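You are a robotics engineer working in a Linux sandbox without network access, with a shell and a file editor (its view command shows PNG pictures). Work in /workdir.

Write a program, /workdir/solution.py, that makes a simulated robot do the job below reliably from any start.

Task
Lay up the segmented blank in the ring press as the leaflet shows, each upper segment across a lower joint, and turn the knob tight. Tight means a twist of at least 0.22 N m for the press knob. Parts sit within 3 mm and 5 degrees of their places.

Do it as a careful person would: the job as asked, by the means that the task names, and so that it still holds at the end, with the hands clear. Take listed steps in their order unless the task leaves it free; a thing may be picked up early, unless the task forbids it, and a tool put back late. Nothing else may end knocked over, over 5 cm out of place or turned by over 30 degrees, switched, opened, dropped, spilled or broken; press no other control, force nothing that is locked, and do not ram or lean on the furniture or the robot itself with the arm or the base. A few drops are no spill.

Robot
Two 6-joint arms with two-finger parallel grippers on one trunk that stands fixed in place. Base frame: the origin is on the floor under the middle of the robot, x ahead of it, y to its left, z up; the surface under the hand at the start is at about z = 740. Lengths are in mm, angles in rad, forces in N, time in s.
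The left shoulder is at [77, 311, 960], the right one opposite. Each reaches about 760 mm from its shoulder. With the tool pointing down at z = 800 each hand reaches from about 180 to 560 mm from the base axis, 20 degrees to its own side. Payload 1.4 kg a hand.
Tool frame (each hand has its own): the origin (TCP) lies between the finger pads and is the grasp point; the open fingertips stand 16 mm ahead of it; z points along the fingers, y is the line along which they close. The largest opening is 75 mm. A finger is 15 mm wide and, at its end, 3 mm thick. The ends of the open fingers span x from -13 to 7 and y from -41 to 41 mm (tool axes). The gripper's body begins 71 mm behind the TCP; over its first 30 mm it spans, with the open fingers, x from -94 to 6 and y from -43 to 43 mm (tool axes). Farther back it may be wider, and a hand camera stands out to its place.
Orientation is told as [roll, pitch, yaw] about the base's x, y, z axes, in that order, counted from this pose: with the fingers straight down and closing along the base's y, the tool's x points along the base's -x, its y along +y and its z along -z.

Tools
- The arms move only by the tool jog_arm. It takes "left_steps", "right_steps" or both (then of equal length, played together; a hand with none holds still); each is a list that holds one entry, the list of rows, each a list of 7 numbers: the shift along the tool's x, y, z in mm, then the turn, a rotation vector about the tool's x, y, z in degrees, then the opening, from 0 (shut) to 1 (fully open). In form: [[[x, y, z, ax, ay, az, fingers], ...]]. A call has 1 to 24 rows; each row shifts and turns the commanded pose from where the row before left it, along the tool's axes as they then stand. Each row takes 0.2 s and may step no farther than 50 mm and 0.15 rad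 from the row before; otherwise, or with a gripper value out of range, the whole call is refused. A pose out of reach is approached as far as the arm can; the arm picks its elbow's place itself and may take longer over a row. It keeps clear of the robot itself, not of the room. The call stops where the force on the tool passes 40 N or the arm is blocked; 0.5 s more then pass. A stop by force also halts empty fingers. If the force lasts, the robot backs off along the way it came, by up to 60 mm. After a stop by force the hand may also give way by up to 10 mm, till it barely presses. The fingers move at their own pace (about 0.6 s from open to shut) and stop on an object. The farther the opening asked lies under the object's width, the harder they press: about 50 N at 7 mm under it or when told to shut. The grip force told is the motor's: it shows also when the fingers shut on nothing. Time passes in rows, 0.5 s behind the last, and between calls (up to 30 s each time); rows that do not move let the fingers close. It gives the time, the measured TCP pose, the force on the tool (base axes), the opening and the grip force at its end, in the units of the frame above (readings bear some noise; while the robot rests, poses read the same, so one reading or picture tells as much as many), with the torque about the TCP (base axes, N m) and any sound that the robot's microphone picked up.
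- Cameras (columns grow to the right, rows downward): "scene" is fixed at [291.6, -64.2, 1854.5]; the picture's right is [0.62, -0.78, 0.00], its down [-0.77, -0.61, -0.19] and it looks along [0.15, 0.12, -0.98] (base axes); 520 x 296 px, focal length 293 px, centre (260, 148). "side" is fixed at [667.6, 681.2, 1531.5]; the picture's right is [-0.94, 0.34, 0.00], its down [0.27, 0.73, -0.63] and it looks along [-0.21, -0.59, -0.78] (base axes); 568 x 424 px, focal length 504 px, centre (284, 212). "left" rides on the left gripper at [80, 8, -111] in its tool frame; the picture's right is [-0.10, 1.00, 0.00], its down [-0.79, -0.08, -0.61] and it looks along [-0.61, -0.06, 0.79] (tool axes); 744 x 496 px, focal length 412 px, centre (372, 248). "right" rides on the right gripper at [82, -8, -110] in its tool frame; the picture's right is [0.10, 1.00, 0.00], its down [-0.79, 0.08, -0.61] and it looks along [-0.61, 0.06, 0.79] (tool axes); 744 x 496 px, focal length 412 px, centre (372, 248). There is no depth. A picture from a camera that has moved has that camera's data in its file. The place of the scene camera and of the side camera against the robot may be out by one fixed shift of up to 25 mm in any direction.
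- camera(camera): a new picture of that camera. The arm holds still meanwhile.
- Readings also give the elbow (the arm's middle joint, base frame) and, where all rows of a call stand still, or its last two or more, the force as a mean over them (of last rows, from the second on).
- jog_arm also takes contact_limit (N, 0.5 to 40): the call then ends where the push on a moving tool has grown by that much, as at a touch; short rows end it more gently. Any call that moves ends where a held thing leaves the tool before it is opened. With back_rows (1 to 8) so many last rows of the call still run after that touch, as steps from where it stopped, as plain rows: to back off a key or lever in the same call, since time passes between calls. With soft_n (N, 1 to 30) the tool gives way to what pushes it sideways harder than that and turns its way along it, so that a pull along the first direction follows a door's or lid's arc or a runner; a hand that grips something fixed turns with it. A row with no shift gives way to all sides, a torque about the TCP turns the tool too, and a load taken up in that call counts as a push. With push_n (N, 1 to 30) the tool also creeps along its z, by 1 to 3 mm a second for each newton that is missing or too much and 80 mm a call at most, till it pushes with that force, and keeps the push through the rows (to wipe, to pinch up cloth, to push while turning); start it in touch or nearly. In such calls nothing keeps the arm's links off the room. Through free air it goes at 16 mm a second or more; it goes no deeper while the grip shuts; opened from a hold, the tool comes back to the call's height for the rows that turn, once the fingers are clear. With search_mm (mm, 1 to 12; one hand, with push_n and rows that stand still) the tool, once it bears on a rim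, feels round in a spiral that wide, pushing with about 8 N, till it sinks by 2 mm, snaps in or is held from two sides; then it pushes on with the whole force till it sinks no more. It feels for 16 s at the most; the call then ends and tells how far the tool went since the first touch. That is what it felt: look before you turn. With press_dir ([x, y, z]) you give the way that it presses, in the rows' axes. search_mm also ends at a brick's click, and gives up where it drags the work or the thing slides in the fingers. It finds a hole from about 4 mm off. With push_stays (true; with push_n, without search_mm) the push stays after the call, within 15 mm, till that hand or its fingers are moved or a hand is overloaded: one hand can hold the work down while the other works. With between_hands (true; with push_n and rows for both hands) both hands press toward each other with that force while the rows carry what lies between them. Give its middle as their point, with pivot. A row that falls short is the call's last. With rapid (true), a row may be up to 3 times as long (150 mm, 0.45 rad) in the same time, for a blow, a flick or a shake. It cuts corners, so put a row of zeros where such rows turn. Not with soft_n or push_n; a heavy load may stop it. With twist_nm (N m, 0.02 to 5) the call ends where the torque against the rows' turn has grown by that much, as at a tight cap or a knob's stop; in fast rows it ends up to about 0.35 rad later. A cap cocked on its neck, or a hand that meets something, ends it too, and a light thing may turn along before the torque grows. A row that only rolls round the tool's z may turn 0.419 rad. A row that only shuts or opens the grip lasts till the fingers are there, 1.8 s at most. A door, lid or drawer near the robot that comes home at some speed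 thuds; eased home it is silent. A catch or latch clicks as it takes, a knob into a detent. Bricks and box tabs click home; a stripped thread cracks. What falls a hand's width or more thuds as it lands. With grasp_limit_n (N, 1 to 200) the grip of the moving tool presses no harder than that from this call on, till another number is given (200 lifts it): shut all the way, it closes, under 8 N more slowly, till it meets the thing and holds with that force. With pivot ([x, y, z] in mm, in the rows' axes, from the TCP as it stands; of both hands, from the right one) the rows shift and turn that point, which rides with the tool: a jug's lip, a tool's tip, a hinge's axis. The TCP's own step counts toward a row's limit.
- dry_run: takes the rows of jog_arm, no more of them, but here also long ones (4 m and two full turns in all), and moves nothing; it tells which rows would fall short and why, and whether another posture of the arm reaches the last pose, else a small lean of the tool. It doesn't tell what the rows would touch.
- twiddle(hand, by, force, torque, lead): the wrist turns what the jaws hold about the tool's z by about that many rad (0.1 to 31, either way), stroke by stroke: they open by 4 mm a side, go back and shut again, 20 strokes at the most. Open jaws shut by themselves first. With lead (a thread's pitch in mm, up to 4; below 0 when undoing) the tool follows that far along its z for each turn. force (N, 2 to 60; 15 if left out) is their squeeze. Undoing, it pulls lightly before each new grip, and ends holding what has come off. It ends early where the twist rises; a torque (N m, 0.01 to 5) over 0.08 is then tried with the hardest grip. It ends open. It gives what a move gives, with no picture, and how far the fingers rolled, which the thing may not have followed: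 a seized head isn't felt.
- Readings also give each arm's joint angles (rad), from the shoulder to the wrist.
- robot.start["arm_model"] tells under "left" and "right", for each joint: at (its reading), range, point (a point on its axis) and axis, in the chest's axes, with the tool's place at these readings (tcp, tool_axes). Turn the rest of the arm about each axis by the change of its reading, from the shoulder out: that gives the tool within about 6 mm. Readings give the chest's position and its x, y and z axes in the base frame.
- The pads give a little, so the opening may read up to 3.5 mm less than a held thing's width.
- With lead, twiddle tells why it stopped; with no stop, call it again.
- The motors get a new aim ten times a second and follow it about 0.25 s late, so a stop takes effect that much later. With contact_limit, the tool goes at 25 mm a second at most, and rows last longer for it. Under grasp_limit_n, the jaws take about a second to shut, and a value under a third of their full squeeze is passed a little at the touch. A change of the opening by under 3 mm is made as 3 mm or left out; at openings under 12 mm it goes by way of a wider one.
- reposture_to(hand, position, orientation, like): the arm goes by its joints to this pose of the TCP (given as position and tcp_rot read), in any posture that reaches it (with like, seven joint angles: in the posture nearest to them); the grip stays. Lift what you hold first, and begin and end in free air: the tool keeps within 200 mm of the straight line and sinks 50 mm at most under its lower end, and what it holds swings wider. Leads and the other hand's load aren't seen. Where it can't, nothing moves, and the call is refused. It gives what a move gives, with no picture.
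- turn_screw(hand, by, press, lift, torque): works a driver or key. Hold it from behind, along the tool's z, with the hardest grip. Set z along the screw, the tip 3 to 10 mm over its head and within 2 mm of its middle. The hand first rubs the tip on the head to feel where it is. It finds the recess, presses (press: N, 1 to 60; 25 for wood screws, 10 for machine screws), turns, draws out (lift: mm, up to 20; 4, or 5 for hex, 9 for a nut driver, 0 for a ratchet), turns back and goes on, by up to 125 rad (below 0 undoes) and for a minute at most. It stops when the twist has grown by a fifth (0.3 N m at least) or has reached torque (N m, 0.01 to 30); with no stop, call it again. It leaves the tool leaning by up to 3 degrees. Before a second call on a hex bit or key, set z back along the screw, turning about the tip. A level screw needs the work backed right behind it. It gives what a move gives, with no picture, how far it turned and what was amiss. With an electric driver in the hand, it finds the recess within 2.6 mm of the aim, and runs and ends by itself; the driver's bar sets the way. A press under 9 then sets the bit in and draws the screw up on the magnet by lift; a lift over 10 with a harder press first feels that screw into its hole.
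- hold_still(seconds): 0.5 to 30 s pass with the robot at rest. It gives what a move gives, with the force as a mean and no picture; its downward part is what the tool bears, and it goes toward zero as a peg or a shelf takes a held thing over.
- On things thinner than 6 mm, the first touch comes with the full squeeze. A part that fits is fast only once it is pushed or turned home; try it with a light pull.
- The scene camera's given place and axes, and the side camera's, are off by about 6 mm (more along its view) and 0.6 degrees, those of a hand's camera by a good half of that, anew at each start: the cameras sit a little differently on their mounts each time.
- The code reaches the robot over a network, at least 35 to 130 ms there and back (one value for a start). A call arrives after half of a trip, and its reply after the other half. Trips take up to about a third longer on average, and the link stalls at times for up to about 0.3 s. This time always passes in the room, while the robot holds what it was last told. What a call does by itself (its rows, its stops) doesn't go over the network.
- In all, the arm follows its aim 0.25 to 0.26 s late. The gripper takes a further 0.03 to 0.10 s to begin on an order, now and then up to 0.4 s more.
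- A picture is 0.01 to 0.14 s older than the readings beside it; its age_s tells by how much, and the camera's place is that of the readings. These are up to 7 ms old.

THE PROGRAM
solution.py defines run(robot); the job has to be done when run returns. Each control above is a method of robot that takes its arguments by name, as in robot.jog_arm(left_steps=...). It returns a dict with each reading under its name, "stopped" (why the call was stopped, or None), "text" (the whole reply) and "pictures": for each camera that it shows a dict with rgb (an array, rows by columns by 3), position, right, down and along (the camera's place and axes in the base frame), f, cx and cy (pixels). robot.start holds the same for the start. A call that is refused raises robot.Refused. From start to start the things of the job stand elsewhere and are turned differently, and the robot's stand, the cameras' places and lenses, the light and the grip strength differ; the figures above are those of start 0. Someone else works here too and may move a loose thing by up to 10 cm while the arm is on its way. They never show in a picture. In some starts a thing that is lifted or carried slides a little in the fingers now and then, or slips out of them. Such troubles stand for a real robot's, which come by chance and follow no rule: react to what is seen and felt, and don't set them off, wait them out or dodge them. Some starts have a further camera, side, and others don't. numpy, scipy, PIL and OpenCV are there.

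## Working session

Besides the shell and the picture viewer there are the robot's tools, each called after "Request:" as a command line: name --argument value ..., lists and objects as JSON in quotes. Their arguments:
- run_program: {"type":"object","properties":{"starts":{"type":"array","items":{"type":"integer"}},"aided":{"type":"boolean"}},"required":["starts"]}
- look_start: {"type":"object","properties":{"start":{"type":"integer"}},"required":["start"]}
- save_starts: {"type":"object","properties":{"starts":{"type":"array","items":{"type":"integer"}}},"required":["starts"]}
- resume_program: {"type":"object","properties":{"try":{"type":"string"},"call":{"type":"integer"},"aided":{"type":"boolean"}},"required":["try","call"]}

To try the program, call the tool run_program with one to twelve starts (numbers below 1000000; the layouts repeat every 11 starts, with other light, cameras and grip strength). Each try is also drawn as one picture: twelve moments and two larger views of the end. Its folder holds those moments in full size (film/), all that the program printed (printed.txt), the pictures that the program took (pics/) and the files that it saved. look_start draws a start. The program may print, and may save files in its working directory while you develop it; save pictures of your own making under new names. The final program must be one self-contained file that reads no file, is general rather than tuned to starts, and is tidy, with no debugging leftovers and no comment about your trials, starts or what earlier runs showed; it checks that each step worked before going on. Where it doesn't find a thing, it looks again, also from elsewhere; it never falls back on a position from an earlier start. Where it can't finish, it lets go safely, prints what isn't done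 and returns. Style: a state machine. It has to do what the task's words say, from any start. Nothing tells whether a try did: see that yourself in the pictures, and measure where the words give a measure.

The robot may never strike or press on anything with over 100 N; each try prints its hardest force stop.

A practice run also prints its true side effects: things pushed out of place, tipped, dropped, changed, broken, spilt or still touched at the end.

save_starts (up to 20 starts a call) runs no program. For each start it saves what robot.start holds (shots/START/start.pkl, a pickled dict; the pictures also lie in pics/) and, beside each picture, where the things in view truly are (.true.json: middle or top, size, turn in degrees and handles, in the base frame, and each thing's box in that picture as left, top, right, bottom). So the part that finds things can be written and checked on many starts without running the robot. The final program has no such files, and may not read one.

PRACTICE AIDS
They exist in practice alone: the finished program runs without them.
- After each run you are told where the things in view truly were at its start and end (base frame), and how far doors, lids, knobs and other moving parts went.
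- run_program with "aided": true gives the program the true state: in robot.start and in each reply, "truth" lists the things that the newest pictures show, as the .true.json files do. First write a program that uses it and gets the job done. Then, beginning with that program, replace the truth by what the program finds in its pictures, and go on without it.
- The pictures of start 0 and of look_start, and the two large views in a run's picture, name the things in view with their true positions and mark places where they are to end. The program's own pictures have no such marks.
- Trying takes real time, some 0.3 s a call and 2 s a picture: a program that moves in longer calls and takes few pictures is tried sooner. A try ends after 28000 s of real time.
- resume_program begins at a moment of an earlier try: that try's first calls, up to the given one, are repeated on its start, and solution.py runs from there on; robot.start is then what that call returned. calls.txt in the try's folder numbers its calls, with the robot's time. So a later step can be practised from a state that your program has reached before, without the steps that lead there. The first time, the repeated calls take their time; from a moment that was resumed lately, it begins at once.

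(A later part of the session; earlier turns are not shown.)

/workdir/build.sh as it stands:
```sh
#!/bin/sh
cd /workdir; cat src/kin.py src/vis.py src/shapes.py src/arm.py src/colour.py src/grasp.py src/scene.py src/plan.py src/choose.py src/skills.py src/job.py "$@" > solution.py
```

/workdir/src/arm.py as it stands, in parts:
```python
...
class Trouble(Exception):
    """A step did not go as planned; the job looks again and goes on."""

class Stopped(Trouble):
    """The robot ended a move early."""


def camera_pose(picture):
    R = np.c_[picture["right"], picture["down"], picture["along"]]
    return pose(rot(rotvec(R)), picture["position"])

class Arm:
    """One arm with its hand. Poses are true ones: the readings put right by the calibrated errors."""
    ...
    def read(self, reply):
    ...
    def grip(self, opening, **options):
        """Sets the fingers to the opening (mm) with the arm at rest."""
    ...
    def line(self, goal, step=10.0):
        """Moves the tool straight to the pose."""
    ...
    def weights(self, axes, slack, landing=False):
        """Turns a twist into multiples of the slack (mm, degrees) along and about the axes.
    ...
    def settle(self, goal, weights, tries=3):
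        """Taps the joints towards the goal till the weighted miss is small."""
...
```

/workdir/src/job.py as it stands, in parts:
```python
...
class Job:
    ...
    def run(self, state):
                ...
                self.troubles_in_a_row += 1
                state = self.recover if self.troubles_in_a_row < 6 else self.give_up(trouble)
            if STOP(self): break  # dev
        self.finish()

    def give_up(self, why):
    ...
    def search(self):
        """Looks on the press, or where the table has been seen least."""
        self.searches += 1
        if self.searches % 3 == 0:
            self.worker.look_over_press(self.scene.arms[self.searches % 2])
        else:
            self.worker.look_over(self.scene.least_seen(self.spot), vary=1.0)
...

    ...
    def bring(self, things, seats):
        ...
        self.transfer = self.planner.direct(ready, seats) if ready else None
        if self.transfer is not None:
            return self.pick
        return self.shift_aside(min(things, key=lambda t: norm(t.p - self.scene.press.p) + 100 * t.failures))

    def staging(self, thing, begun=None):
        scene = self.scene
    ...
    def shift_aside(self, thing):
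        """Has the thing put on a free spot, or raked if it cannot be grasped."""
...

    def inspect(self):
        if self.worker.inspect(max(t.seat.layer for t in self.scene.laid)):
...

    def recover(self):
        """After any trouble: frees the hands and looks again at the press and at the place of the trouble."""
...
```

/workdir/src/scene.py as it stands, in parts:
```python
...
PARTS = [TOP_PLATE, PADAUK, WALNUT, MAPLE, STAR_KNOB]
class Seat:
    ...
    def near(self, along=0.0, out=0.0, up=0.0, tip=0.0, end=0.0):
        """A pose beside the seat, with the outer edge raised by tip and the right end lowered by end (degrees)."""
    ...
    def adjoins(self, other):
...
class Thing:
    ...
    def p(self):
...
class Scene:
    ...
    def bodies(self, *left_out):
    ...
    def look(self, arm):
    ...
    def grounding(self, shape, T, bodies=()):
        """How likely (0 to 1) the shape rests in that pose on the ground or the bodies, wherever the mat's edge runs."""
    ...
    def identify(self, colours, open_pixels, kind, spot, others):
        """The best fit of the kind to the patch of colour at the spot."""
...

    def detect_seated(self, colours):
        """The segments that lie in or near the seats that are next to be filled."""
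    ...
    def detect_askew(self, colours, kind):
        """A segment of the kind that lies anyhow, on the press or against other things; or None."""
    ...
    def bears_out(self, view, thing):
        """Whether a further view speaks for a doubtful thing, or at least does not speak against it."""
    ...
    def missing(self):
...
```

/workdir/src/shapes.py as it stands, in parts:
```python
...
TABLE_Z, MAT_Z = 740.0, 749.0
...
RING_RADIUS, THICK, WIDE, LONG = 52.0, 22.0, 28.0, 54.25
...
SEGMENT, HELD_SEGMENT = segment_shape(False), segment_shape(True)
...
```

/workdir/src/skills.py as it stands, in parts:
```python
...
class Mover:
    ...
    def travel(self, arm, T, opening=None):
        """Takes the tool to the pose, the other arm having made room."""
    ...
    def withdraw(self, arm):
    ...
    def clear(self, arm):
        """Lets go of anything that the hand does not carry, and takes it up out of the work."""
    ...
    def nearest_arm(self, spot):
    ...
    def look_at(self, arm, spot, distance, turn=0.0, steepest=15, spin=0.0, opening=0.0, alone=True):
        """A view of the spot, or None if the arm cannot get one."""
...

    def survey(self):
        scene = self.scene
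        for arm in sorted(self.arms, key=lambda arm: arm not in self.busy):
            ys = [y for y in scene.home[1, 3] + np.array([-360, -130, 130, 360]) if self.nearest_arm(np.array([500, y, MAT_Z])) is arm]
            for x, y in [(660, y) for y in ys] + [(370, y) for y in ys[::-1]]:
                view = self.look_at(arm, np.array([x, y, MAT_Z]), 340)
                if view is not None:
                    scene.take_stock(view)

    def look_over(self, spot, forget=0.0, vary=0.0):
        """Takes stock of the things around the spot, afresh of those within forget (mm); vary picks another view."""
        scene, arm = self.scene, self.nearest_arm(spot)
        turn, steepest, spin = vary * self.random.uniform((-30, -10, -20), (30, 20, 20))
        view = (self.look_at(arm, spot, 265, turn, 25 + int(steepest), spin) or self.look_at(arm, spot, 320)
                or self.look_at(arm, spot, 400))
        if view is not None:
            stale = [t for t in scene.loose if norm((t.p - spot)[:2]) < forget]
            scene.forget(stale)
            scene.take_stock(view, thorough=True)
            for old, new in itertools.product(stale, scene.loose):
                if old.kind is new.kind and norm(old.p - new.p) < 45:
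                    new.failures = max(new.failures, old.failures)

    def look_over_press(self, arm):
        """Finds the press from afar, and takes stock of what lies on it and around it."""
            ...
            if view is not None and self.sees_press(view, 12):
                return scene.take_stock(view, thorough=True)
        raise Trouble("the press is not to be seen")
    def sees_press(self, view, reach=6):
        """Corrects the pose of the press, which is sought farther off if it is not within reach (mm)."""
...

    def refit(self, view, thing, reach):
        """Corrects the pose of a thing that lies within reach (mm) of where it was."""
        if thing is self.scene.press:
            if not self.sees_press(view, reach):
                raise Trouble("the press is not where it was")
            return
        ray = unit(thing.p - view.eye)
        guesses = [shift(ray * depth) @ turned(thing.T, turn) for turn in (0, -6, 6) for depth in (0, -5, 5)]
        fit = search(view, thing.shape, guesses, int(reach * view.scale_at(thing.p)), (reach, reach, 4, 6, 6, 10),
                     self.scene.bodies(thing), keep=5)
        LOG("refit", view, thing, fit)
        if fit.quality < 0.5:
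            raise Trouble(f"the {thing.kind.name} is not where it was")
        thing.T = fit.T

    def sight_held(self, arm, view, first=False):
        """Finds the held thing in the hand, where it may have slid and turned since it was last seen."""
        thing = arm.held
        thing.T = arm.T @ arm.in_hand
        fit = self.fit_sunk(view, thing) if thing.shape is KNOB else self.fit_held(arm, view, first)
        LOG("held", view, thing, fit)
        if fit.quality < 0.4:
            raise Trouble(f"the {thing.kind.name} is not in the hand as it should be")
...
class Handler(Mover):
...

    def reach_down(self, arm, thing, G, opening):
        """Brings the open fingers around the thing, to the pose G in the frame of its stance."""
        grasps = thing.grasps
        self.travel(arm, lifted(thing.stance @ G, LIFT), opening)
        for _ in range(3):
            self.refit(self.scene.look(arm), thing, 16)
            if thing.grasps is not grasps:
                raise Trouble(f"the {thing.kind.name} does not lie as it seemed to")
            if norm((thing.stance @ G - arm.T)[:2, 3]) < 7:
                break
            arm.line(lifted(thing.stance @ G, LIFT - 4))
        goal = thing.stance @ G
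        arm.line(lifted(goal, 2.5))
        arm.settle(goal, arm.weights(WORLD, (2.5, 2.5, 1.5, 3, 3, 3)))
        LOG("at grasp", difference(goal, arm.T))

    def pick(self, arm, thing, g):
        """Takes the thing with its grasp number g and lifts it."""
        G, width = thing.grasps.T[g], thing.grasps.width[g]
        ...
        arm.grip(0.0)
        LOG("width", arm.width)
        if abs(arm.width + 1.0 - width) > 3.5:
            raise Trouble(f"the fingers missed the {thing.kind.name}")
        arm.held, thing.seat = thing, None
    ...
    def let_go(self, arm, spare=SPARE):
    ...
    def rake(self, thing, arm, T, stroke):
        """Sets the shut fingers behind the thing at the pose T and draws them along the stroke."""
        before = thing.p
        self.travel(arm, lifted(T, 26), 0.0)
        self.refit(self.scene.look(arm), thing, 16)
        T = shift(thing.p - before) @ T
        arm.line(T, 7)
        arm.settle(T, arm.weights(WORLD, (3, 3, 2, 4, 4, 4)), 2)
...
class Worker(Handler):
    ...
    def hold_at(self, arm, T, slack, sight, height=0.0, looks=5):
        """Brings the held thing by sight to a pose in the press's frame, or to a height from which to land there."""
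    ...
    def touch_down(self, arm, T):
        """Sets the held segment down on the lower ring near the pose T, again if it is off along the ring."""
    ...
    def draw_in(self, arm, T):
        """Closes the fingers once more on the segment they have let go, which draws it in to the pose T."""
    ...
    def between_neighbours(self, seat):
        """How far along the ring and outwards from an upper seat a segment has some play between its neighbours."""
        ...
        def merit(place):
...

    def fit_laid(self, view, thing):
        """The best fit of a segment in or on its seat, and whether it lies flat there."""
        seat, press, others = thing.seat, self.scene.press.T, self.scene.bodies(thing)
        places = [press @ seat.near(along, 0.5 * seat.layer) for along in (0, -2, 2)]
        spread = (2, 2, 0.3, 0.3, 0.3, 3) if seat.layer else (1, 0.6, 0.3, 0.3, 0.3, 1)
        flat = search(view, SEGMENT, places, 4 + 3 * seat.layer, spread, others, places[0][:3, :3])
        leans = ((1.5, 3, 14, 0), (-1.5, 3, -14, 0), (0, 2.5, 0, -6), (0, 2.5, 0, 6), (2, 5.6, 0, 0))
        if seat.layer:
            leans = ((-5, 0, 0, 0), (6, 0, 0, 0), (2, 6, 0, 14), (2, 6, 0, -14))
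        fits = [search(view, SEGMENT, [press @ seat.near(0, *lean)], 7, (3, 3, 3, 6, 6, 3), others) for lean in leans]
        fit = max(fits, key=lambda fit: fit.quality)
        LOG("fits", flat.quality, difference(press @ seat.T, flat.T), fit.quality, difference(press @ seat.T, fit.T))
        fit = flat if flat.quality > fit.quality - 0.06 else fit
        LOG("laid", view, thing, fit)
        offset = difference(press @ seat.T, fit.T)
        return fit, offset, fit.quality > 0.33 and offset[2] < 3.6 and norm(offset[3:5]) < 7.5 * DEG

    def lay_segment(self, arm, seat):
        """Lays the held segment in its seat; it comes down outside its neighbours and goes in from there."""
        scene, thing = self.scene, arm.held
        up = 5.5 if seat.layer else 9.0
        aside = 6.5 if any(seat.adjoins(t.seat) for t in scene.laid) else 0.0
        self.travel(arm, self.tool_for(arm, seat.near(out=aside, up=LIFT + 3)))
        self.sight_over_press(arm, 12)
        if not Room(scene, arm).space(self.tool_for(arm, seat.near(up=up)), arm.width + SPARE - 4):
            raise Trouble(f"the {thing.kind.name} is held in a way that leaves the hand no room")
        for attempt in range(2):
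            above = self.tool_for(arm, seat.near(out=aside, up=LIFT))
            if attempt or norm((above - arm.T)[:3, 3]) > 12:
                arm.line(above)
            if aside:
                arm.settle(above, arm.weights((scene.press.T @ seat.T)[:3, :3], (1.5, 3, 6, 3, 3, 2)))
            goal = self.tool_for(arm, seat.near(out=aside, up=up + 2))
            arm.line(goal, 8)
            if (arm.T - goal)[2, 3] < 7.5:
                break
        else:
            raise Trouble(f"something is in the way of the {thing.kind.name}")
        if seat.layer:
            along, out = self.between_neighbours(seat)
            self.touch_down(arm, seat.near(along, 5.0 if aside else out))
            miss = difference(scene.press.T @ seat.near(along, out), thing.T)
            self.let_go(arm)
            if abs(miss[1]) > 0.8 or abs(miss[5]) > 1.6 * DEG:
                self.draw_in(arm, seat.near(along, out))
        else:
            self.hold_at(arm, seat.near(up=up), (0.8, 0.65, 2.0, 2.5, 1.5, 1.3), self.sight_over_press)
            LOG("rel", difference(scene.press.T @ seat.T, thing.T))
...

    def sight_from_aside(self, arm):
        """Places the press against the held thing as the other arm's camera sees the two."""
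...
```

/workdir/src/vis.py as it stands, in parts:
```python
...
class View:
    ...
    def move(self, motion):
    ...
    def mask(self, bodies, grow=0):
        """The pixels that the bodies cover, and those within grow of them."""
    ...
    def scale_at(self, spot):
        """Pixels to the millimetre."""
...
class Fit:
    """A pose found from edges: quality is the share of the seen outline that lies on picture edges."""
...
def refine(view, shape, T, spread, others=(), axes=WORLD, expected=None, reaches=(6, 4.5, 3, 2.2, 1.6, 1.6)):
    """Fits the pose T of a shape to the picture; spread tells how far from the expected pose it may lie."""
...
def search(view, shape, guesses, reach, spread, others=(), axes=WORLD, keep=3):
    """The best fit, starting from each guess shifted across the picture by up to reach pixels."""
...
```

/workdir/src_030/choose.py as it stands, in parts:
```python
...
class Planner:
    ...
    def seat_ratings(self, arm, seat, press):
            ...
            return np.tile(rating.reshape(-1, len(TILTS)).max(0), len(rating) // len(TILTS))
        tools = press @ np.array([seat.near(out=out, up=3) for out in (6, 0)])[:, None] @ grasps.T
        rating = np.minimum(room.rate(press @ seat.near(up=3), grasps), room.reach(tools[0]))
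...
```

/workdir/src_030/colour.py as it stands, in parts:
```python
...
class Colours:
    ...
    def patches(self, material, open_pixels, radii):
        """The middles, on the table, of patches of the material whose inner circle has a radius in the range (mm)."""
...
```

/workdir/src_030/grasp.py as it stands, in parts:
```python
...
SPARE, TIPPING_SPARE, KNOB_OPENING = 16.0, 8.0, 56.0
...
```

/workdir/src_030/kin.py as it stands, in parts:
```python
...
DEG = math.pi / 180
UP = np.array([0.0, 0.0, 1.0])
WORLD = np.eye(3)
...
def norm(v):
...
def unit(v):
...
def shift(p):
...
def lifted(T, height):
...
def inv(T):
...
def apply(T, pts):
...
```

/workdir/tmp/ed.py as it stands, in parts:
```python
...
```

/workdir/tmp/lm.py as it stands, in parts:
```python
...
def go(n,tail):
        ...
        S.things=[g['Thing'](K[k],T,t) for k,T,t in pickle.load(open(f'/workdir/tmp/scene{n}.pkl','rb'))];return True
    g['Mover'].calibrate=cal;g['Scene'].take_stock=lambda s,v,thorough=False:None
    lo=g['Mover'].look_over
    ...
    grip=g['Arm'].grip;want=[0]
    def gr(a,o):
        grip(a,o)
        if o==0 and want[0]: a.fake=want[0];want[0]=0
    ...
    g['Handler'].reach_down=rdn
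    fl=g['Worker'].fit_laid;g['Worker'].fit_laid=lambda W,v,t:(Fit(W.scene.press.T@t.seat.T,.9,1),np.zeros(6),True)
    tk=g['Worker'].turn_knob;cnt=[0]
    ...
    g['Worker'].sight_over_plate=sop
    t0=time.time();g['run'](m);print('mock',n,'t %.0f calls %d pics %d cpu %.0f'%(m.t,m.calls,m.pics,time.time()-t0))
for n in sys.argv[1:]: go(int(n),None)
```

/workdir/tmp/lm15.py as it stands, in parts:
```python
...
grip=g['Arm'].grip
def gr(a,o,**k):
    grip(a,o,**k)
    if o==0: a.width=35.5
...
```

```bash
cd /workdir && cp -r src src_033 && cat > tmp/p46.py <<'EOF'
from ed import *
sub('arm', '''class Stopped(Trouble):
    """The robot ended a move early."""
''', '''class Stopped(Trouble):
    """The robot ended a move early."""


class Misjudged(Trouble):
    """A close look has shown that a thing does not lie as it seemed to."""
''')
between('skills', '    def survey(self):', '    def look_over(self', '''    def survey(self):
        scene = self.scene
        for arm in sorted(self.arms, key=lambda arm: arm not in self.busy):
            ys = [y for y in scene.home[1, 3] + np.array([-360, -130, 130, 360]) if self.nearest_arm(np.array([500, y, MAT_Z])) is arm]
            for x, y in [(x, y) for x, way in ((660, 1), (510, -1), (360, 1)) for y in ys[::way]]:
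                view = self.look_at(arm, np.array([x, y, MAT_Z]), 340)
                if view is not None:
                    scene.take_stock(view)

    def take_stock(self, arm, view):
        """Takes stock from the view; a segment that has gone missing may lie askew, which a second view has to bear out."""
        scene = self.scene
        scene.take_stock(view)
        for kind in scene.missing():
            thing = scene.detect_askew(scene.colours(view), kind) if kind.shape is SEGMENT and kind in scene.maybe_askew else None
            if thing is not None:
                ray = thing.p - view.eye
                turn = -math.copysign(35, np.cross(thing.p - arm.kin.base, ray)[2])
                second = self.look_at(arm, thing.p, 265, turn, 25) or self.look_at(arm, thing.p, 300, -turn, 35)
                LOG("ASKEW", kind.name[:3], thing.p.round(), round(tilt_of(thing.T) / DEG), second and scene.bears_out(second, thing))
                if second is None or scene.bears_out(second, thing):
                    scene.things.append(thing)

''')
sub('skills', '            scene.take_stock(view, thorough=True)\n            for old', '            self.take_stock(arm, view)\n            for old')
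sub('skills', 'return scene.take_stock(view, thorough=True)', 'return self.take_stock(eye, view)')
between('skills', '    def refit(self, view, thing, reach):', '    def sight_held(', '''    def refit(self, view, thing, reach):
        """Corrects the pose of a thing that lies within reach (mm) of where it was."""
        scene = self.scene
        if thing is scene.press:
            if not self.sees_press(view, reach):
                raise Trouble("the press is not where it was")
            return
        ray, others = unit(thing.p - view.eye), scene.bodies(thing)
        guesses = [shift(ray * depth) @ turned(thing.T, turn) for turn in (0, -6, 6) for depth in (0, -5, 5)]
        fit = search(view, thing.shape, guesses, int(reach * view.scale_at(thing.p)), (reach, reach, 4, 6, 6, 10),
                     others + [scene.mat], keep=5)
        fit.quality *= scene.grounding(thing.shape, fit.T, others)
        if fit.quality < 0.7 and norm((thing.p - scene.press.p)[:2]) > 92:
            afresh = scene.find_afresh(view, thing)
            LOG("afresh", fit.quality, afresh.quality)
            fit = afresh if afresh.quality > fit.quality + 0.05 else fit
        LOG("refit", view, thing, fit)
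        if fit.quality < 0.5:
            raise Trouble(f"the {thing.kind.name} is not where it was")
        thing.T = fit.T

''')
sub('scene', '    def detect_seated(self, colours):', '''    def find_afresh(self, view, thing):
        """The best fit of a loose thing, however it lies, to the patches of its colour near its place."""
        colours, others, kind = self.colours(view), self.bodies(thing), thing.kind
        open_pixels = colours.free & ~view.mask(others, 4)
        spots = [spot for spot in colours.patches(kind.material, open_pixels, kind.radii) if norm((spot - thing.p)[:2]) < 32]
        fits = [self.identify(colours, open_pixels, kind, spot, others) for spot in spots[:2]]
        return max(fits, key=lambda fit: fit.quality, default=Fit(thing.T))

    def detect_seated(self, colours):''')
between('skills', '    def reach_down(self', '    def pick(self, arm', '''    def reach_down(self, arm, thing, G, opening):
        """Brings the open fingers around the thing, to the pose G in the frame of its stance."""
        grasps, stance = thing.grasps, thing.stance
        self.travel(arm, lifted(stance @ G, LIFT), opening)
        for _ in range(3):
            self.refit(self.scene.look(arm), thing, 16)
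            if thing.grasps is not grasps or norm(difference(stance, thing.stance)[3:]) > 20 * DEG:
                raise Misjudged(f"the {thing.kind.name} does not lie as it seemed to")
            if norm((thing.stance @ G - arm.T)[:2, 3]) < 7:
                break
            arm.line(lifted(thing.stance @ G, LIFT - 4))
        goal = thing.stance @ G
        arm.settle(lifted(goal, (arm.T - goal)[2, 3]), arm.weights(goal[:3, :3], (6, 2, 8, 4, 8, 4)), 2)
        arm.line(lifted(goal, 2.5))
        arm.settle(goal, arm.weights(WORLD, (2.5, 2.5, 1.5, 3, 3, 3)))
        LOG("at grasp", difference(goal, arm.T))

''')
sub('skills', '''        before = thing.p
        self.travel(arm, lifted(T, 26), 0.0)
        self.refit(self.scene.look(arm), thing, 16)
        T = shift(thing.p - before) @ T
''', '''        before = thing.T
        self.travel(arm, lifted(T, 26), 0.0)
        self.refit(self.scene.look(arm), thing, 16)
        if thing.shape is SEGMENT and norm(difference(before, thing.T)[3:]) > 20 * DEG:
            raise Misjudged(f"the {thing.kind.name} does not lie as it seemed to")
        T = shift((thing.T - before)[:3, 3]) @ T
''')
between('skills', '    def fit_laid(self', '    def lay_segment(self', '''    def fit_laid(self, view, thing):
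        """Finds a segment in or on its seat; returns its offset from there, and whether it lies flat."""
        scene, seat = self.scene, thing.seat
        neighbours = [t for t in scene.laid if seat.layer and seat.adjoins(t.seat)]
        others = scene.bodies(thing, *neighbours) + [(SEGMENT.solids, t.T, -1.0) for t in neighbours]
        place = scene.press.T @ seat.T

        def sought(poses, reach, spread):
            return search(view, SEGMENT, [scene.press.T @ seat.near(*at) for at in poses], reach, spread, others, place[:3, :3])

        if seat.layer:
            spread, leans = (2, 2, 0.3, 0.3, 0.3, 3), ((-5, 0, 0, 0), (6, 0, 0, 0), (2, 6, 0, 14), (2, 6, 0, -14))
            usual = [refine(view, SEGMENT, scene.press.T @ seat.near(0, out), spread, others, place[:3, :3],
                            reaches=(4, 3, 2.2, 1.6, 1.6, 1.6)) for out in (0.5, 2.5)]
            odd = [sought([(along, 0.5) for along in (0, -2, 2)], 7, spread)]
        else:
            leans = ((1.5, 3, 14, 0), (-1.5, 3, -14, 0), (0, 2.5, 0, -6), (0, 2.5, 0, 6), (2, 5.6, 0, 0))
            usual, odd = [sought([(0,), (-2,), (2,)], 4, (1, 0.6, 0.3, 0.3, 0.3, 1))], []
        odd += [sought([(0, *lean)], 7, (3, 3, 3, 6, 6, 3)) for lean in leans]
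        LOG("fits", *[x for fits in (usual, odd) for fit in [max(fits, key=lambda fit: fit.quality)] for x in (fit.quality, difference(place, fit.T))])
        fit = max(usual + odd, key=lambda fit: fit.quality - (fit in odd) * (0.15 if seat.layer else 0.06))
        LOG("laid", view, thing, fit)
        thing.T, offset = fit.T, difference(place, fit.T)
        return offset, fit.quality > 0.33 and offset[2] < 3.6 and norm(offset[3:5]) < 7.5 * DEG

    def sight_laid(self, arm, thing):
        view = self.scene.look(arm)
        self.refit(view, self.scene.press, 6)
        return self.fit_laid(view, thing)

    def centre(self, arm, thing, T):
        """Draws the upper segment between the open fingers in to the pose T, till it is seen to lie there."""
        aim, miss = T, difference(self.scene.press.T @ T, thing.T)
        for _ in range(3):
            if abs(miss[1]) > 0.6 or abs(miss[5]) > 1.6 * DEG:
                self.draw_in(arm, aim)
            offset, flat = self.sight_laid(arm, thing)
            miss = difference(self.scene.press.T @ T, thing.T)
            LOG("centred", miss)
            if not flat or abs(miss[1]) < 0.8 and abs(miss[5]) < 2.5 * DEG:
                break
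            aim = nudged(aim, -0.4 * np.clip(miss, -1.5, 1.5) * [0, 1, 0, 0, 0, 1])
        return offset, flat

    def leave(self, arm, thing, offset, flat):
        """Takes the hand away from a laid segment, which keeps its seat only if it sits there."""
        LOG("LAID", thing.kind.name[:3], SEATS.index(thing.seat), offset, flat)
        if not flat or norm(offset[:2]) > 3.0:
            thing.seat, thing.failures = None, thing.failures + 1
        self.withdraw(arm)

    def nudge(self, arm, thing, g, seat):
        """Puts right an upper segment that lies flat on its seat, without lifting it."""
        self.reach_down(arm, thing, thing.grasps.T[g], WIDE + SPARE)
        arm.in_hand, thing.seat = inv(thing.grasps.T[g]), seat
        self.sight_laid(arm, thing)
        along = difference(self.scene.press.T @ seat.T, thing.T)[0]
        self.leave(arm, thing, *self.centre(arm, thing, seat.near(along, self.between_neighbours(seat)[1])))

''')
sub('skills', '''        aside = 6.5 if any(seat.adjoins(t.seat) for t in scene.laid) else 0.0
''', '''        aside = (10.0 if seat.layer else 6.5) * any(seat.adjoins(t.seat) for t in scene.laid)
''')
between('skills', '''        if seat.layer:
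            along, out = self.between_neighbours(seat)''', '    def sight_from_aside', '''        if seat.layer:
            along, out = self.between_neighbours(seat)
            self.touch_down(arm, seat.near(along, 8.5 if aside else out))
        else:
            self.hold_at(arm, seat.near(up=up), (0.8, 0.65, 2.0, 2.5, 1.5, 1.3), self.sight_over_press)
            LOG("rel", difference(scene.press.T @ seat.T, thing.T))
        self.let_go(arm)
        thing.seat = seat
        self.leave(arm, thing, *(self.centre(arm, thing, seat.near(along, out)) if seat.layer else self.sight_laid(arm, thing)))

    def inspect(self, layer):
        """Looks at a layer with both cameras and frees the seat of the segment that sits worst; tells whether all sit."""
        scene, views = self.scene, []
        for arm in sorted(self.arms, key=lambda arm: arm not in self.busy):
            view, before = self.look_at(arm, scene.press.p + 30 * UP, 245, steepest=20, opening=Arm.OPEN), scene.press.T
            if view is not None and self.sees_press(view, 12):
                for earlier in views:
                    earlier.move(scene.press.T @ inv(before))
                views.append(view)
        if not views:
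            raise Trouble("the press is not to be seen")
        views[-1].companions = views[:-1]
        things = [t for t in scene.laid if t.seat.layer == layer]

        def fault(thing):
            offset, flat = self.fit_laid(views[-1], thing)
            LOG("insp", SEATS.index(thing.seat), offset, flat)
            limits = np.array([2.5, 2.5, 3.5 * DEG])
            if layer:
                limits = np.array([2.6 if len(things) == 8 else 2.0, 1.2, 3 * DEG]) + min(thing.failures, 2) * np.array([0.1, 0.4, 0.5 * DEG])
            return (np.abs(offset[[0, 1, 5]] - (0, 0.5 * layer, 0)) / limits).max() + 2 * (not flat)

        faults = [fault(thing) for thing in things]
        worst = things[np.argmax(faults)]
        if max(faults) > 1:
            LOG("UNSEATED", SEATS.index(worst.seat), max(faults))
            worst.seat, worst.failures = None, worst.failures + 1
        return max(faults) <= 1

''')
sub('choose', 'for out in (6, 0)])', 'for out in (9 if seat.layer else 6, 0)])')
sub('job', '''                state = self.recover if self.troubles_in_a_row < 6 else self.give_up(trouble)
''', '''                state = self.think_again if isinstance(trouble, Misjudged) else self.recover
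                state = state if self.troubles_in_a_row < 6 else self.give_up(trouble)
''')
sub('job', '''    def recover(self):''', '''    def think_again(self):
        self.transfer.thing.failures += 0.5
        return self.choose

    def recover(self):''')
sub('job', '''        self.searches += 1
''', '''        self.searches += 1
        if self.searches > self.MOST_SEARCHES // 3:
            self.scene.maybe_askew.update(PARTS)
''')
sub('job', '''        if self.transfer is not None:
            return self.pick
        return self.shift_aside(min(''', '''        if self.transfer is not None:
            return self.nudge if self.only_off_centre(self.transfer.thing, self.transfer.seat) else self.pick
        return self.shift_aside(min(''')
sub('job', '''    def staging(self, thing, begun=None):''', '''    def only_off_centre(self, thing, seat):
        """Whether an upper segment lies so nearly on its seat that it need not be lifted."""
        offset = np.abs(difference(self.scene.press.T @ seat.T, thing.T))
        return seat.layer == 1 and thing.failures < 3 and (offset < (2, 6, 2.5, 5 * DEG, 5 * DEG, 12 * DEG)).all()

    def staging(self, thing, begun=None):''')
sub('job', '''    def inspect(self):''', '''    def nudge(self):
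        transfer, self.spot = self.transfer, self.scene.press.p
        self.inspected.clear()
        self.worker.nudge(transfer.arm, transfer.thing, transfer.grasp, transfer.seat)
        return self.choose

    def inspect(self):''')
EOF
cd tmp && python3 p46.py && cd .. && ./build.sh tmp/harness.py && python3 -c "exec(open('solution.py').read())" && grep -n "def difference" -A6 src/kin.py && grep -n "def nudged" -A6 src/kin.py
```

```text
92:def difference(T, goal):
93-    """The step, in the axes of T, that leads to goal."""
94-    D = inv(T) @ goal
95-    return np.r_[D[:3, 3], rotvec(D[:3, :3])]
96-
97-
98-def yaw_of(T):
83:def nudged(T, step):
84-    return T @ pose(rot(step[3:]), step[:3])
85-
86-
87-def turned(T, degrees):
88-    """The pose, or one pose for each angle, turned about its own z."""
89-    return T @ pose(about(2, np.asarray(degrees) * DEG))
```

```bash
cd /workdir/tmp && cat > p47.py <<'EOF'
from ed import *
sub('skills', '''        LOG("width", arm.width)
        arm.grip(WIDE + SPARE - 2)
''', '''        LOG("width", arm.width)
        arm.grip(WIDE + SPARE - 2)
''')
sub('skills', '''                self.draw_in(arm, aim)
            offset''', '''                self.draw_in(arm, aim)
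                thing.T = self.scene.press.T @ T
            offset''')
sub('skills', '''            self.touch_down(arm, seat.near(along, 8.5 if aside else out))
        else:
            self.hold_at(arm, seat.near(up=up), (0.8, 0.65, 2.0, 2.5, 1.5, 1.3), self.sight_over_press)
            LOG("rel", difference(scene.press.T @ seat.T, thing.T))
        self.let_go(arm)
        thing.seat = seat
        self.leave(arm, thing, *(self.centre(arm, thing, seat.near(along, out)) if seat.layer else self.sight_laid(arm, thing)))
''', '''            self.touch_down(arm, seat.near(along, 8.5 if aside else out))
            self.let_go(arm)
            thing.seat = seat
            self.leave(arm, thing, *self.centre(arm, thing, seat.near(along, out)))
        else:
            self.hold_at(arm, seat.near(up=up), (0.8, 0.65, 2.0, 2.5, 1.5, 1.3), self.sight_over_press)
            LOG("rel", difference(scene.press.T @ seat.T, thing.T))
            self.let_go(arm)
            thing.seat, thing.T = seat, scene.press.T @ seat.T
            self.leave(arm, thing, *self.sight_laid(arm, thing))
''')
EOF
python3 p47.py && cat > x4.py <<'EOF'
from x1 import *
for run in sys.argv[1:]:
    for k0,ks in inspections(run):
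        if not ks: continue
        W,views=load(run,k0,ks);S=W.scene;layer=max(t.seat.layer for t in S.laid);things=sorted([t for t in S.laid if t.seat.layer==layer],key=lambda t:SEATS.index(t.seat))
        views[-1].companions=views[:-1];out=[]
        for t in things:
            o,flat=W.fit_laid(views[-1],t)
            lim=np.array([2.5,2.5,3.5*DEG]) if not layer else np.array([2.6 if len(things)==8 else 2.,1.2,3*DEG])
            fl=(np.abs(o[[0,1,5]]-(0,.5*layer,0))/lim).max()+2*(not flat)
            out.append('%.1f'%fl+('' if fl<1 else f(o)))
        print(run[-2:],k0,len(ks),'L%d'%layer,*out)
EOF
time python3 x4.py 021_start2{2,3,4,5,6,7,8,9} 021_start3{0,1,2}
```

```text
22 508 2 L0 0.8 0.6 0.6 0.7 0.5 0.1 0.2 0.8
23 373 2 L0 0.1 0.2 0.1 0.6 0.4 0.7 0.2 0.5
23 518 2 L1 0.2 0.4 1.1[-0.1  1.8 -0.2 -0.1  0.1 -1.3] 0.6
23 668 2 L1 1.1[-2.8  1.6 -0.3 -0.0  0.4  1.5] 0.8 1.0[-0.3  1.7 -0.2 -0.1 -0.0 -1.3] 0.7 0.6 0.5 0.8 0.3
23 735 2 L1 0.4 1.9[-1.3  2.8 -0.1  0.0  0.1  1.4] 1.0[-0.2  1.8 -0.2 -0.1  0.0 -1.3] 0.6 1.6[-3.7  2.4 -0.3 -0.2 -0.1  1.6] 0.4 0.8 0.4
23 794 2 L1 0.5 0.5 1.1[-0.3  1.8 -0.2 -0.1  0.0 -1.1] 0.5 0.6 0.8 0.8 0.2
24 363 2 L0 0.6 0.2 0.1 0.7 0.4 0.2 0.3 0.2
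24 487 2 L1 0.3 0.1 0.4 0.1
24 640 2 L1 1.1[-0.8  1.8 -0.0  0.1 -0.1  0.4] 0.8 0.6 0.4 0.8 0.8 0.4 0.1
24 718 2 L1 1.4[ 0.7  2.1  0.1  0.1 -0.0  0.2] 1.2[-0.6  1.9 -0.6  0.0  0.1  0.2] 1.8[ 0.4  2.6 -0.5 -0.1  0.2  0.7] 0.4 1.0[ 0.4  1.7 -0.1 -0.1  0.0 -0.2] 1.7[ 1.2  2.5 -0.2 -0.2 -0.0 -0.0] 0.5 0.3
24 832 2 L1 1.7[-1.4  2.5  0.1  0.1  0.0  0.9] 1.1[-0.9  1.8 -0.3  0.2  0.0  0.6] 0.6 0.7 1.0 1.2[ 0.5  2.0 -3.4 -0.8  1.5 -0.1] 0.3 0.6
24 969 2 L1 1.5[-0.5  2.2  0.1  0.1 -0.0 -0.4] 0.6 0.2 0.7 0.2 0.2 0.3 0.6
24 1001 2 L1 2.0[ 0.3  2.9  0.1  0.1  0.0  0.1] 1.5[-0.1  2.3 -0.4 -0.2  0.1 -0.3] 0.2 0.6 0.5 0.2 0.3 0.5
24 1040 2 L1 1.9[ 0.2  2.8  0.1  0.1 -0.0 -0.5] 1.4[-0.0  2.2 -0.5 -0.2  0.1 -0.1] 0.2 0.7 0.7 0.2 0.3 0.5
24 1081 2 L1 0.3 1.1[ 0.3  1.8 -0.1  0.1 -0.1  0.1] 0.3 0.7 0.4 0.3 0.3 0.5
24 1115 2 L1 0.3 2.4[-1.2  3.4 -0.4 -0.1  0.1 -0.7] 0.2 0.7 0.6 0.9 0.3 0.2
24 1148 2 L1 0.4 2.1[-0.5  3.1 -0.3  0.1  0.1 -0.3] 0.3 0.7 0.8 1.1[ 0.1  1.8  0.6 -0.3  0.2  0.1] 0.3 0.2
24 1182 2 L1 1.8[ 2.1  2.6  0.1  0.0 -0.0 -1.3] 2.0[-0.9  2.9 -0.2 -0.1  0.1 -0.6] 0.1 0.8 1.0[ 1.5 -0.7 -0.1 -0.0  0.0 -0.0] 0.4 0.3 0.5
24 1258 2 L1 0.5 0.4 0.3 0.7 0.4 1.5[ 0.4  2.2  0.2 -0.1  0.1  0.6] 0.3 0.2
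24 1303 2 L1 0.5 0.6 0.3 0.7 0.3 1.0 0.3 0.3
24 1437 2 L1 0.4 0.5 0.7 0.7 0.4 1.5[-0.7  2.2 -0.5 -0.2 -0.2 -0.2] 0.6 0.8
25 321 2 L0 0.3 0.4 2.5[-0.3 -1.4  0.6 -7.1 -3.6  0.3] 0.5 0.4 0.5 0.1 0.4
25 452 2 L1 0.6 0.9 0.2 0.5
25 701 2 L1 0.7 0.9 0.3 0.4 0.4 0.5 0.6 0.9
26 351 2 L0 0.5 0.2 0.4 0.5 0.1 0.2 0.4 0.3
26 368 2 L0 0.4 0.2 0.4 0.5 0.1 0.1 0.4 0.4
26 500 2 L1 0.2 0.2 0.6 0.2
27 361 2 L0 0.5 0.3 0.7 0.6 0.3 0.3 0.4 0.2
27 517 2 L1 0.4 0.6 0.4 1.1[ 0.2  1.8 -0.0  0.1  0.0 -0.6]
28 362 2 L0 0.1 0.3 0.3 0.5 0.2 0.3 0.5 0.2
28 482 2 L1 0.4 0.2 0.6 0.4
28 626 2 L1 0.2 0.2 0.6 0.4 1.0[-1.3  1.8 -0.0  0.1  0.0 -0.5] 0.3 0.4 0.4
29 321 2 L0 0.5 0.8 0.2 0.5 0.5 0.1 0.3 0.1
29 444 2 L1 0.2 0.2 0.3 0.4
29 582 2 L1 0.3 0.8 0.2 0.6 0.7 0.3 0.7 0.4
30 421 2 L0 0.7 0.1 0.6 0.5 0.1 0.1 0.7 0.1
30 539 2 L1 0.4 0.2 0.3 0.2
30 593 2 L1 0.4 0.2 2.2[ 0.2 -2.1 -0.2 -0.0  0.1  4.5] 0.2
30 626 2 L1 0.3 0.2 0.3 0.2
30 672 2 L1 0.3 0.2 0.3 0.2
30 733 2 L1 0.4 0.2 0.2 0.2
30 783 2 L1 0.3 0.2 0.2 0.2
30 868 2 L1 0.3 0.3 0.3 0.2
30 909 2 L1 0.3 0.4 0.2 0.1
30 1001 2 L1 0.3 0.5 0.3 0.2
30 1045 2 L1 0.3 0.3 0.2 0.2
31 370 2 L0 0.0 0.2 0.3 0.4 0.2 0.2 0.2 0.6
31 390 2 L0 0.0 0.2 0.4 0.3 0.3 0.2 0.2 0.0
31 504 2 L1 0.8 0.3 0.7 0.2
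31 548 2 L1 0.8 1.2[ 2.4  1.1 -0.1 -0.0 -0.0 -0.0] 0.7 0.2
31 575 2 L1 0.8 0.5 0.7 0.2
31 629 2 L1 0.8 0.5 0.7 0.2
31 695 2 L1 1.6[ 3.2  0.4 -0.0  0.1 -0.0  0.0] 0.5 0.7 0.2
31 724 2 L1 0.3 0.5 0.7 0.2
31 791 2 L1 0.3 0.5 0.7 0.2
31 849 2 L1 0.3 0.6 0.6 0.8
32 424 2 L0 0.1 0.2 0.1 0.7 0.2 0.2 0.5 0.6
32 569 2 L1 0.2 0.6 0.8 0.6
32 772 2 L1 2.6[ 0.4  3.7  0.2  0.0 -0.1 -1.4] 0.6 1.9[-1.3  2.7 -0.5 -0.2 -0.1  0.7] 0.6 0.9 0.2 0.7 0.6
32 872 2 L1 1.1[ 0.6  1.8  0.1  0.0  0.1  0.1] 0.7 1.0 0.2 1.0[-1.6  1.7 -0.2 -0.0  0.0  1.7] 0.3 1.3[-1.5  2.1 -0.2 -0.1 -0.0 -0.1] 0.5
32 909 2 L1 1.0[ 0.3  1.7  0.0  0.0 -0.0  0.0] 0.6 1.5[ 0.4  2.3 -0.3 -0.1  0.0 -0.2] 0.4 0.7 0.5 0.5 0.2
real	1m11.607s
user	1m10.971s
sys	0m0.397s
```

```bash
cd /workdir/tmp && cat > p48.py <<'EOF'
from ed import *
sub('skills', '''        if seat.layer:
            spread, leans =''', '''        def merit(fit):
            sunk = -THICK / 2 - apply(inv(place) @ fit.T, SEGMENT.corners)[:, 2].min()
            return fit.quality - (fit in odd) * (0.15 if seat.layer else 0.06) - 0.05 * max(sunk - 1.0, 0.0)

        if seat.layer:
            spread, leans =''')
sub('skills', '''max(usual + odd, key=lambda fit: fit.quality - (fit in odd) * (0.15 if seat.layer else 0.06))''', 'max(usual + odd, key=merit)')
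EOF
python3 p48.py && python3 x4.py 021_start25 && python3 - <<'EOF'
s=open('lm.py').read()
s=s.replace("lambda s,v,thorough=False:None","lambda s,v:None")
s=s.replace("def gr(a,o):\n        grip(a,o)","def gr(a,o,**k):\n        grip(a,o,**k)")
i=s.index("    fl=g['Worker'].fit_laid");j=s.index("    t0=time.time()")
s=s[:i]+'''    def fl(W,v,t): t.T=W.scene.press.T@t.seat.near(out=.5*t.seat.layer);return np.array([0,.5*t.seat.layer,0,0,0,0]),True
    g['Worker'].fit_laid=fl;g['Arm'].bear_down=lambda a,f:None
    tk=g['Worker'].turn_knob
    def turn(W,arm,deg,sink,**k):
        if W.turned>1880: return True
        r=tk(W,arm,deg,0.,**k);want[0]=36;return r
    g['Worker'].turn_knob=turn
    line=g['Arm'].line;g['Arm'].line=lambda a,T,step=10.: None if step==3 else line(a,T,step)
    sk=g['Worker'].sight_knob
    def sight_knob(W,arm):
        o=sk(W,arm);o[2]=7-W.turned/288;return o
    g['Worker'].sight_knob=sight_knob
'''+s[j:]
open('lm.py','w').write(s)
EOF
cd .. && ./build.sh tmp/harness.py && (timeout 550 python3 tmp/lm.py 3 > tmp/o1.txt 2>&1 & timeout 550 python3 tmp/lm.py 8 > tmp/o2.txt 2>&1; wait); tail -n 12 tmp/o1.txt tmp/o2.txt | cut -c1-200
```

```text
25 321 2 L0 0.3 0.4 0.5 0.3 0.4 0.5 0.1 0.4
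25 452 2 L1 0.6 0.9 0.2 0.5
25 701 2 L1 0.7 0.9 0.3 0.4 0.4 0.5 0.6 0.9
==> tmp/o1.txt <==
mock 3 t 976 calls 456 pics 185 cpu 23

==> tmp/o2.txt <==
mock 8 t 1055 calls 485 pics 189 cpu 22
```

```bash
cd /workdir && grep -E "TIGHT|RAKE|STAGED|TROUBLE|STROKE" /tmp/mock/start8/log.txt | cut -c1-150 | head -40; (timeout 550 python3 tmp/lm.py 0 1 2 4 5 > tmp/o1.txt 2>&1 & timeout 550 python3 tmp/lm.py 6 7 9 10 > tmp/o2.txt 2>&1; wait); cat tmp/o1.txt tmp/o2.txt | cut -c1-200 | tail -30; cat tmp/u8.py
```

```text
[43 59s] STAGED wal [344. -58. 751.]
[55 80s] RAKE pad [ 737. -107.  760.] 23 right [-20. -48.] 52
[65 101s] RAKE pad [ 721. -144.  760.] 0 right [-76.  31.] 58
[90 147s] STAGED map [498. 136. 760.]
[109 179s] STAGED wal [363. 193. 760.]
[266 414s] STAGED wal [344. 166. 751.]
[453 673s] STAGED pad [ 543. -225.  760.]
[493 725s] STAGED pad [ 565. -227.  760.]
[572 838s] STROKES right 33 85 120
[588 867s] STROKE [ 0.   0.   6.8  0.   0.  66.8] -18 162 [-0.  -0.  -0.4] [507.5 -63. ] 0
[593 878s] STROKE [  0.    0.    6.4   0.    0.  -35. ] 0 282 [-0.  -0.  -0.4] [507.5 -63. ] 0
[598 888s] STROKE [   0.    0.    6.   -0.    0. -155.] 0 402 [-0.  -0.  -0.4] [507.5 -63. ] 0
[603 899s] STROKE [ 0.   0.   5.6  0.  -0.  85. ] 0 522 [-0.  -0.  -0.4] [507.5 -63. ] 0
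[608 910s] STROKE [  0.    0.    5.2   0.    0.  -35. ] 0 642 [-0.  -0.  -0.4] [507.5 -63. ] 0
[613 920s] STROKE [   0.     0.     4.8   -0.     0.  -155. ] 0 762 [-0.  -0.  -0.4] [507.5 -63. ] 0
[618 931s] STROKE [ 0.   0.   4.4  0.  -0.  85. ] 0 882 [-0.  -0.  -0.4] [507.5 -63. ] 0
[623 941s] STROKE [  0.    0.    3.9   0.    0.  -35. ] 0 1002 [-0.  -0.  -0.4] [507.5 -63. ] 0
[628 952s] STROKE [   0.     0.     3.5   -0.     0.  -155. ] 0 1122 [-0.  -0.  -0.4] [507.5 -63. ] 0
[633 963s] STROKE [ 0.   0.   3.1  0.  -0.  85. ] 0 1242 [-0.  -0.  -0.4] [507.5 -63. ] 0
[638 973s] STROKE [  0.    0.    2.7   0.    0.  -35. ] 0 1362 [-0.  -0.  -0.4] [507.5 -63. ] 0
[643 984s] STROKE [   0.     0.     2.3   -0.     0.  -155. ] 0 1482 [-0.  -0.  -0.4] [507.5 -63. ] 0
[648 994s] STROKE [ 0.   0.   1.9  0.  -0.  85. ] 0 1602 [-0.  -0.  -0.4] [507.5 -63. ] 0
[653 1005s] STROKE [  0.    0.    1.4   0.    0.  -35. ] 0 1722 [-0.  -0.  -0.4] [507.5 -63. ] 0
[659 1019s] STROKE [   0.    0.    1.   -0.    0. -155.] 0 1842 [-0.  -0.  -0.4] [507.5 -63. ] 0
[665 1032s] STROKE [ 0.   0.   0.6  0.  -0.  85. ] 0 1962 [-0.  -0.  -0.4] [507.5 -63. ] 0
[669 1040s] STROKE [  0.    0.    0.2   0.    0.  -35. ] 0 1962 [0. 0. 0.] [507.5 -63. ] 0
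[672 1048s] TIGHT 1961.81
mock 0 t 992 calls 462 pics 187 cpu 27
mock 1 t 1001 calls 466 pics 185 cpu 23
mock 2 t 1020 calls 475 pics 191 cpu 24
mock 4 t 973 calls 455 pics 185 cpu 24
mock 5 t 966 calls 455 pics 183 cpu 24
mock 6 t 1016 calls 466 pics 187 cpu 24
mock 7 t 997 calls 459 pics 181 cpu 24
mock 9 t 988 calls 451 pics 183 cpu 22
mock 10 t 1065 calls 503 pics 199 cpu 24
from off import *
import off
for n in map(int,sys.argv[1:]):
    f=f'/workdir/tmp/scene{n}.pkl'
    if os.path.exists(f): os.remove(f)
    seen=[];old=Scene.detect
    def det(s,c):
        r=old(s,c);seen.extend((t.kind.name,t.p.copy(),t.trust+norm(t.p-c.view.eye)/2500) for t in r);return r
    Scene.detect=det;t0=time.time();S=survey(n);Scene.detect=old
    T=truth(n);pt=[t for t in T if t['name']=='ring press'][0];o=S.home[:2,3]-pt['centre'][:2]
    def d(k,p): return min([norm(p[:2]-o-t['centre'][:2]) for t in T if t['name']==k] or [0])
    good=[q for k,p,q in seen if 'segment' in k and d(k,p)<14];bad=[(k[:3],p[:2].round(),round(q,2)) for k,p,q in seen if 'segment' in k and d(k,p)>=14]
    print(n,'%.0fs'%(time.time()-t0),[k.name for k in S.missing()],'err',np.round(sorted([d(t.kind.name,t.p) for t in S.things])[-3:],1),'q',np.round(np.percentile(good,[0,10,50]),2),'PK',[round(q,2) for k,p,q in seen if 'segment' not in k],'bad',bad,[nm(t) for t in S.things if not t.upright])
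```

```bash
cd /workdir/tmp && mkdir -p oldscenes && cp scene*.pkl oldscenes/ && (timeout 570 python3 u8.py 0 1 2 3 4 5 > o1.txt 2>&1 & timeout 570 python3 u8.py 6 7 8 9 10 > o2.txt 2>&1; wait); cat o1.txt o2.txt | cut -c1-330
```

```text
0 15s [] err [ 6.3  7.8 85.1] q [0.58 0.67 0.82] PK [np.float64(0.66), np.float64(0.78), np.float64(0.79)] bad [('pad', array([ 520., -330.]), np.float64(0.73)), ('pad', array([ 519., -326.]), np.float64(0.84)), ('pad', array([ 514., -329.]), np.float64(0.85))] ['wal(378,96)']
1 13s [] err [ 8.3  9.4 66. ] q [0.55 0.72 0.81] PK [np.float64(0.56), np.float64(0.8), np.float64(0.71), np.float64(0.73), np.float64(0.7), np.float64(0.65), np.float64(0.82)] bad [('pad', array([ 534., -351.]), np.float64(0.68)), ('pad', array([ 536., -348.]), np.float64(0.82)), ('pad', array([ 565., -196.]), np.float64(0.77))
2 19s [] err [10.1 15.8 85.2] q [0.57 0.68 0.81] PK [np.float64(0.63), np.float64(0.82), np.float64(0.71)] bad [('pad', array([ 526., -182.]), np.float64(0.72)), ('pad', array([695.,  44.]), np.float64(0.8)), ('pad', array([ 523., -178.]), np.float64(0.84)), ('pad', array([ 532., -178.]), np.float64(0.85)), ('map', array([603., 
3 14s [] err [  5.6   6.6 111. ] q [0.57 0.66 0.86] PK [np.float64(0.73), np.float64(0.84), np.float64(0.8), np.float64(0.72)] bad [('pad', array([ 537., -283.]), np.float64(0.67)), ('pad', array([ 551., -279.]), np.float64(0.85)), ('pad', array([696., 136.]), np.float64(0.5))] ['pad(551,-278)']
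4 15s [] err [  9.2  13.6 184.8] q [0.48 0.75 0.81] PK [np.float64(0.74), np.float64(0.78), np.float64(0.79), np.float64(0.79)] bad [('pad', array([ 515., -217.]), np.float64(0.81)), ('pad', array([ 514., -215.]), np.float64(0.86)), ('pad', array([ 511., -218.]), np.float64(0.83)), ('pad', array([690.,   1.]), np.float64(0.66)),
5 12s [] err [  5.    6.4 101.9] q [0.53 0.58 0.81] PK [np.float64(0.67), np.float64(0.72), np.float64(0.76), np.float64(0.78)] bad [('pad', array([ 530., -202.]), np.float64(0.6)), ('pad', array([ 533., -201.]), np.float64(0.82)), ('wal', array([519.,  74.]), np.float64(0.5)), ('pad', array([ 528., -200.]), np.float64(0.88)), (
6 16s ['knob'] err [ 10.4  14.2 119.9] q [0.55 0.63 0.83] PK [np.float64(0.66)] bad [('pad', array([ 528., -275.]), np.float64(0.78)), ('pad', array([699.,  41.]), np.float64(0.85)), ('pad', array([ 528., -272.]), np.float64(0.89)), ('pad', array([ 522., -275.]), np.float64(0.78))] []
7 13s [] err [  5.2   5.7 145.9] q [0.51 0.74 0.84] PK [np.float64(0.72), np.float64(0.8), np.float64(0.57), np.float64(0.82), np.float64(0.88), np.float64(0.9)] bad [('pad', array([ 528., -370.]), np.float64(0.74)), ('pad', array([ 528., -369.]), np.float64(0.87)), ('pad', array([ 696., -154.]), np.float64(0.81)), ('pad', array
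8 18s [] err [  6.9   9.7 118. ] q [0.56 0.69 0.84] PK [np.float64(0.7), np.float64(0.74), np.float64(0.7), np.float64(0.51)] bad [('pad', array([ 540., -406.]), np.float64(0.81)), ('pad', array([ 540., -402.]), np.float64(0.88)), ('pad', array([ 534., -405.]), np.float64(0.86))] ['pad(742,-101)', 'wal(459,381)']
9 15s [] err [  5.4   6.1 114.5] q [0.5  0.62 0.78] PK [np.float64(0.63), np.float64(0.79), np.float64(0.65), np.float64(0.58), np.float64(0.73), np.float64(0.81), np.float64(0.77)] bad [('pad', array([ 528., -352.]), np.float64(0.76)), ('pad', array([ 527., -348.]), np.float64(0.84)), ('pad', array([ 521., -352.]), np.float64(0
10 16s [] err [ 6.5  8.4 81.4] q [0.53 0.63 0.82] PK [np.float64(0.6), np.float64(0.8), np.float64(0.56), np.float64(0.58), np.float64(0.77)] bad [('pad', array([ 526., -279.]), np.float64(0.72)), ('pad', array([694.,   0.]), np.float64(0.79)), ('map', array([685.,  68.]), np.float64(0.54)), ('pad', array([ 528., -272.]), np.flo
```

```bash
cd /workdir/tmp && python3 - <<'EOF'
import pickle,numpy as np
for n in range(11):
    A=pickle.load(open(f'oldscenes/scene{n}.pkl','rb'));B=pickle.load(open(f'scene{n}.pkl','rb'))
    out=[]
    for k,T,t in A:
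        d=[(np.linalg.norm(T[:3,3]-U[:3,3]),U,u) for j,U,u in B if j==k]
        if not d: out.append((k,'missing',T[:3,3].round()));continue
        d,U,u=min(d,key=lambda x:x[0])
        if d>4 or abs(T[2,2]-U[2,2])>.05: out.append((k[:3],T[:3,3].round().tolist(),U[:3,3].round().tolist(),round(T[2,2],2),round(U[2,2],2),round(t,2),round(u,2)))
    print(n,len(A),len(B),*out)
EOF
cat off.py
```

```text
0 18 18
1 18 18 ('kno', [587.0, 247.0, 749.0], [588.0, 242.0, 749.0], np.float64(1.0), np.float64(1.0), np.float64(0.67), np.float64(0.63))
2 18 18 ('wal', [413.0, 537.0, 760.0], [416.0, 533.0, 760.0], np.float64(1.0), np.float64(1.0), np.float64(0.66), np.float64(0.54)) ('wal', [464.0, -157.0, 760.0], [457.0, -154.0, 760.0], np.float64(1.0), np.float64(1.0), np.float64(0.67), np.float64(0.67))
3 18 18
4 18 18
5 18 18
6 18 17 ('knob', 'missing', array([683., 324., 750.]))
7 18 18 ('kno', [531.0, 271.0, 749.0], [530.0, 267.0, 749.0], np.float64(1.0), np.float64(1.0), np.float64(0.67), np.float64(0.73))
8 18 18 ('pad', [737.0, -107.0, 760.0], [742.0, -101.0, 754.0], np.float64(0.92), np.float64(-0.05), np.float64(0.31), np.float64(0.67))
9 18 18 ('kno', [609.0, 232.0, 749.0], [613.0, 231.0, 748.0], np.float64(1.0), np.float64(1.0), np.float64(0.69), np.float64(0.68))
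10 18 18 ('pad', [598.0, -98.0, 759.0], [598.0, -109.0, 759.0], np.float64(1.0), np.float64(1.0), np.float64(0.69), np.float64(0.7))
import sys;sys.path.insert(0,'/workdir/tmp')
from dev import *
use('kin','vis','shapes','arm','colour','grasp','scene','plan','choose','skills')
def LOG(*a): pass
def survey(n):
    f=f'/workdir/tmp/scene{n}.pkl';L=pickle.load(open(f'/workdir/runs/012_start{n}/log.pkl','rb'));off,P=pickle.load(open(f'/workdir/tmp/off{n}.pkl','rb'))
    S=Scene(Rob(start(n)));A={a.name:a for a in S.arms}
    for a,o,m in zip(S.arms,off,L['mount']): a.set_errors(o);a.mount=m
    S.press=Thing(RING_PRESS,P);S.given=P;S.home=P if n!=2 else shift((-27,14,0))@P
    if os.path.exists(f):
        K={k.name:k for k in PARTS};S.things=[Thing(K[k],T,t) for k,T,t in pickle.load(open(f,'rb'))];return S
    for l in L['survey']:
        for a,j,w in zip(S.arms,l['joints'],l['w']): a.joints,a.width=j,w
        S.take_stock(S.view(A[l['arm']],l['pic']))
    pickle.dump([(t.kind.name,t.T,t.trust) for t in S.things],open(f,'wb'));return S
def nm(t): return '%s(%d,%d)'%(t.kind.name[:3],*t.p[:2])
```

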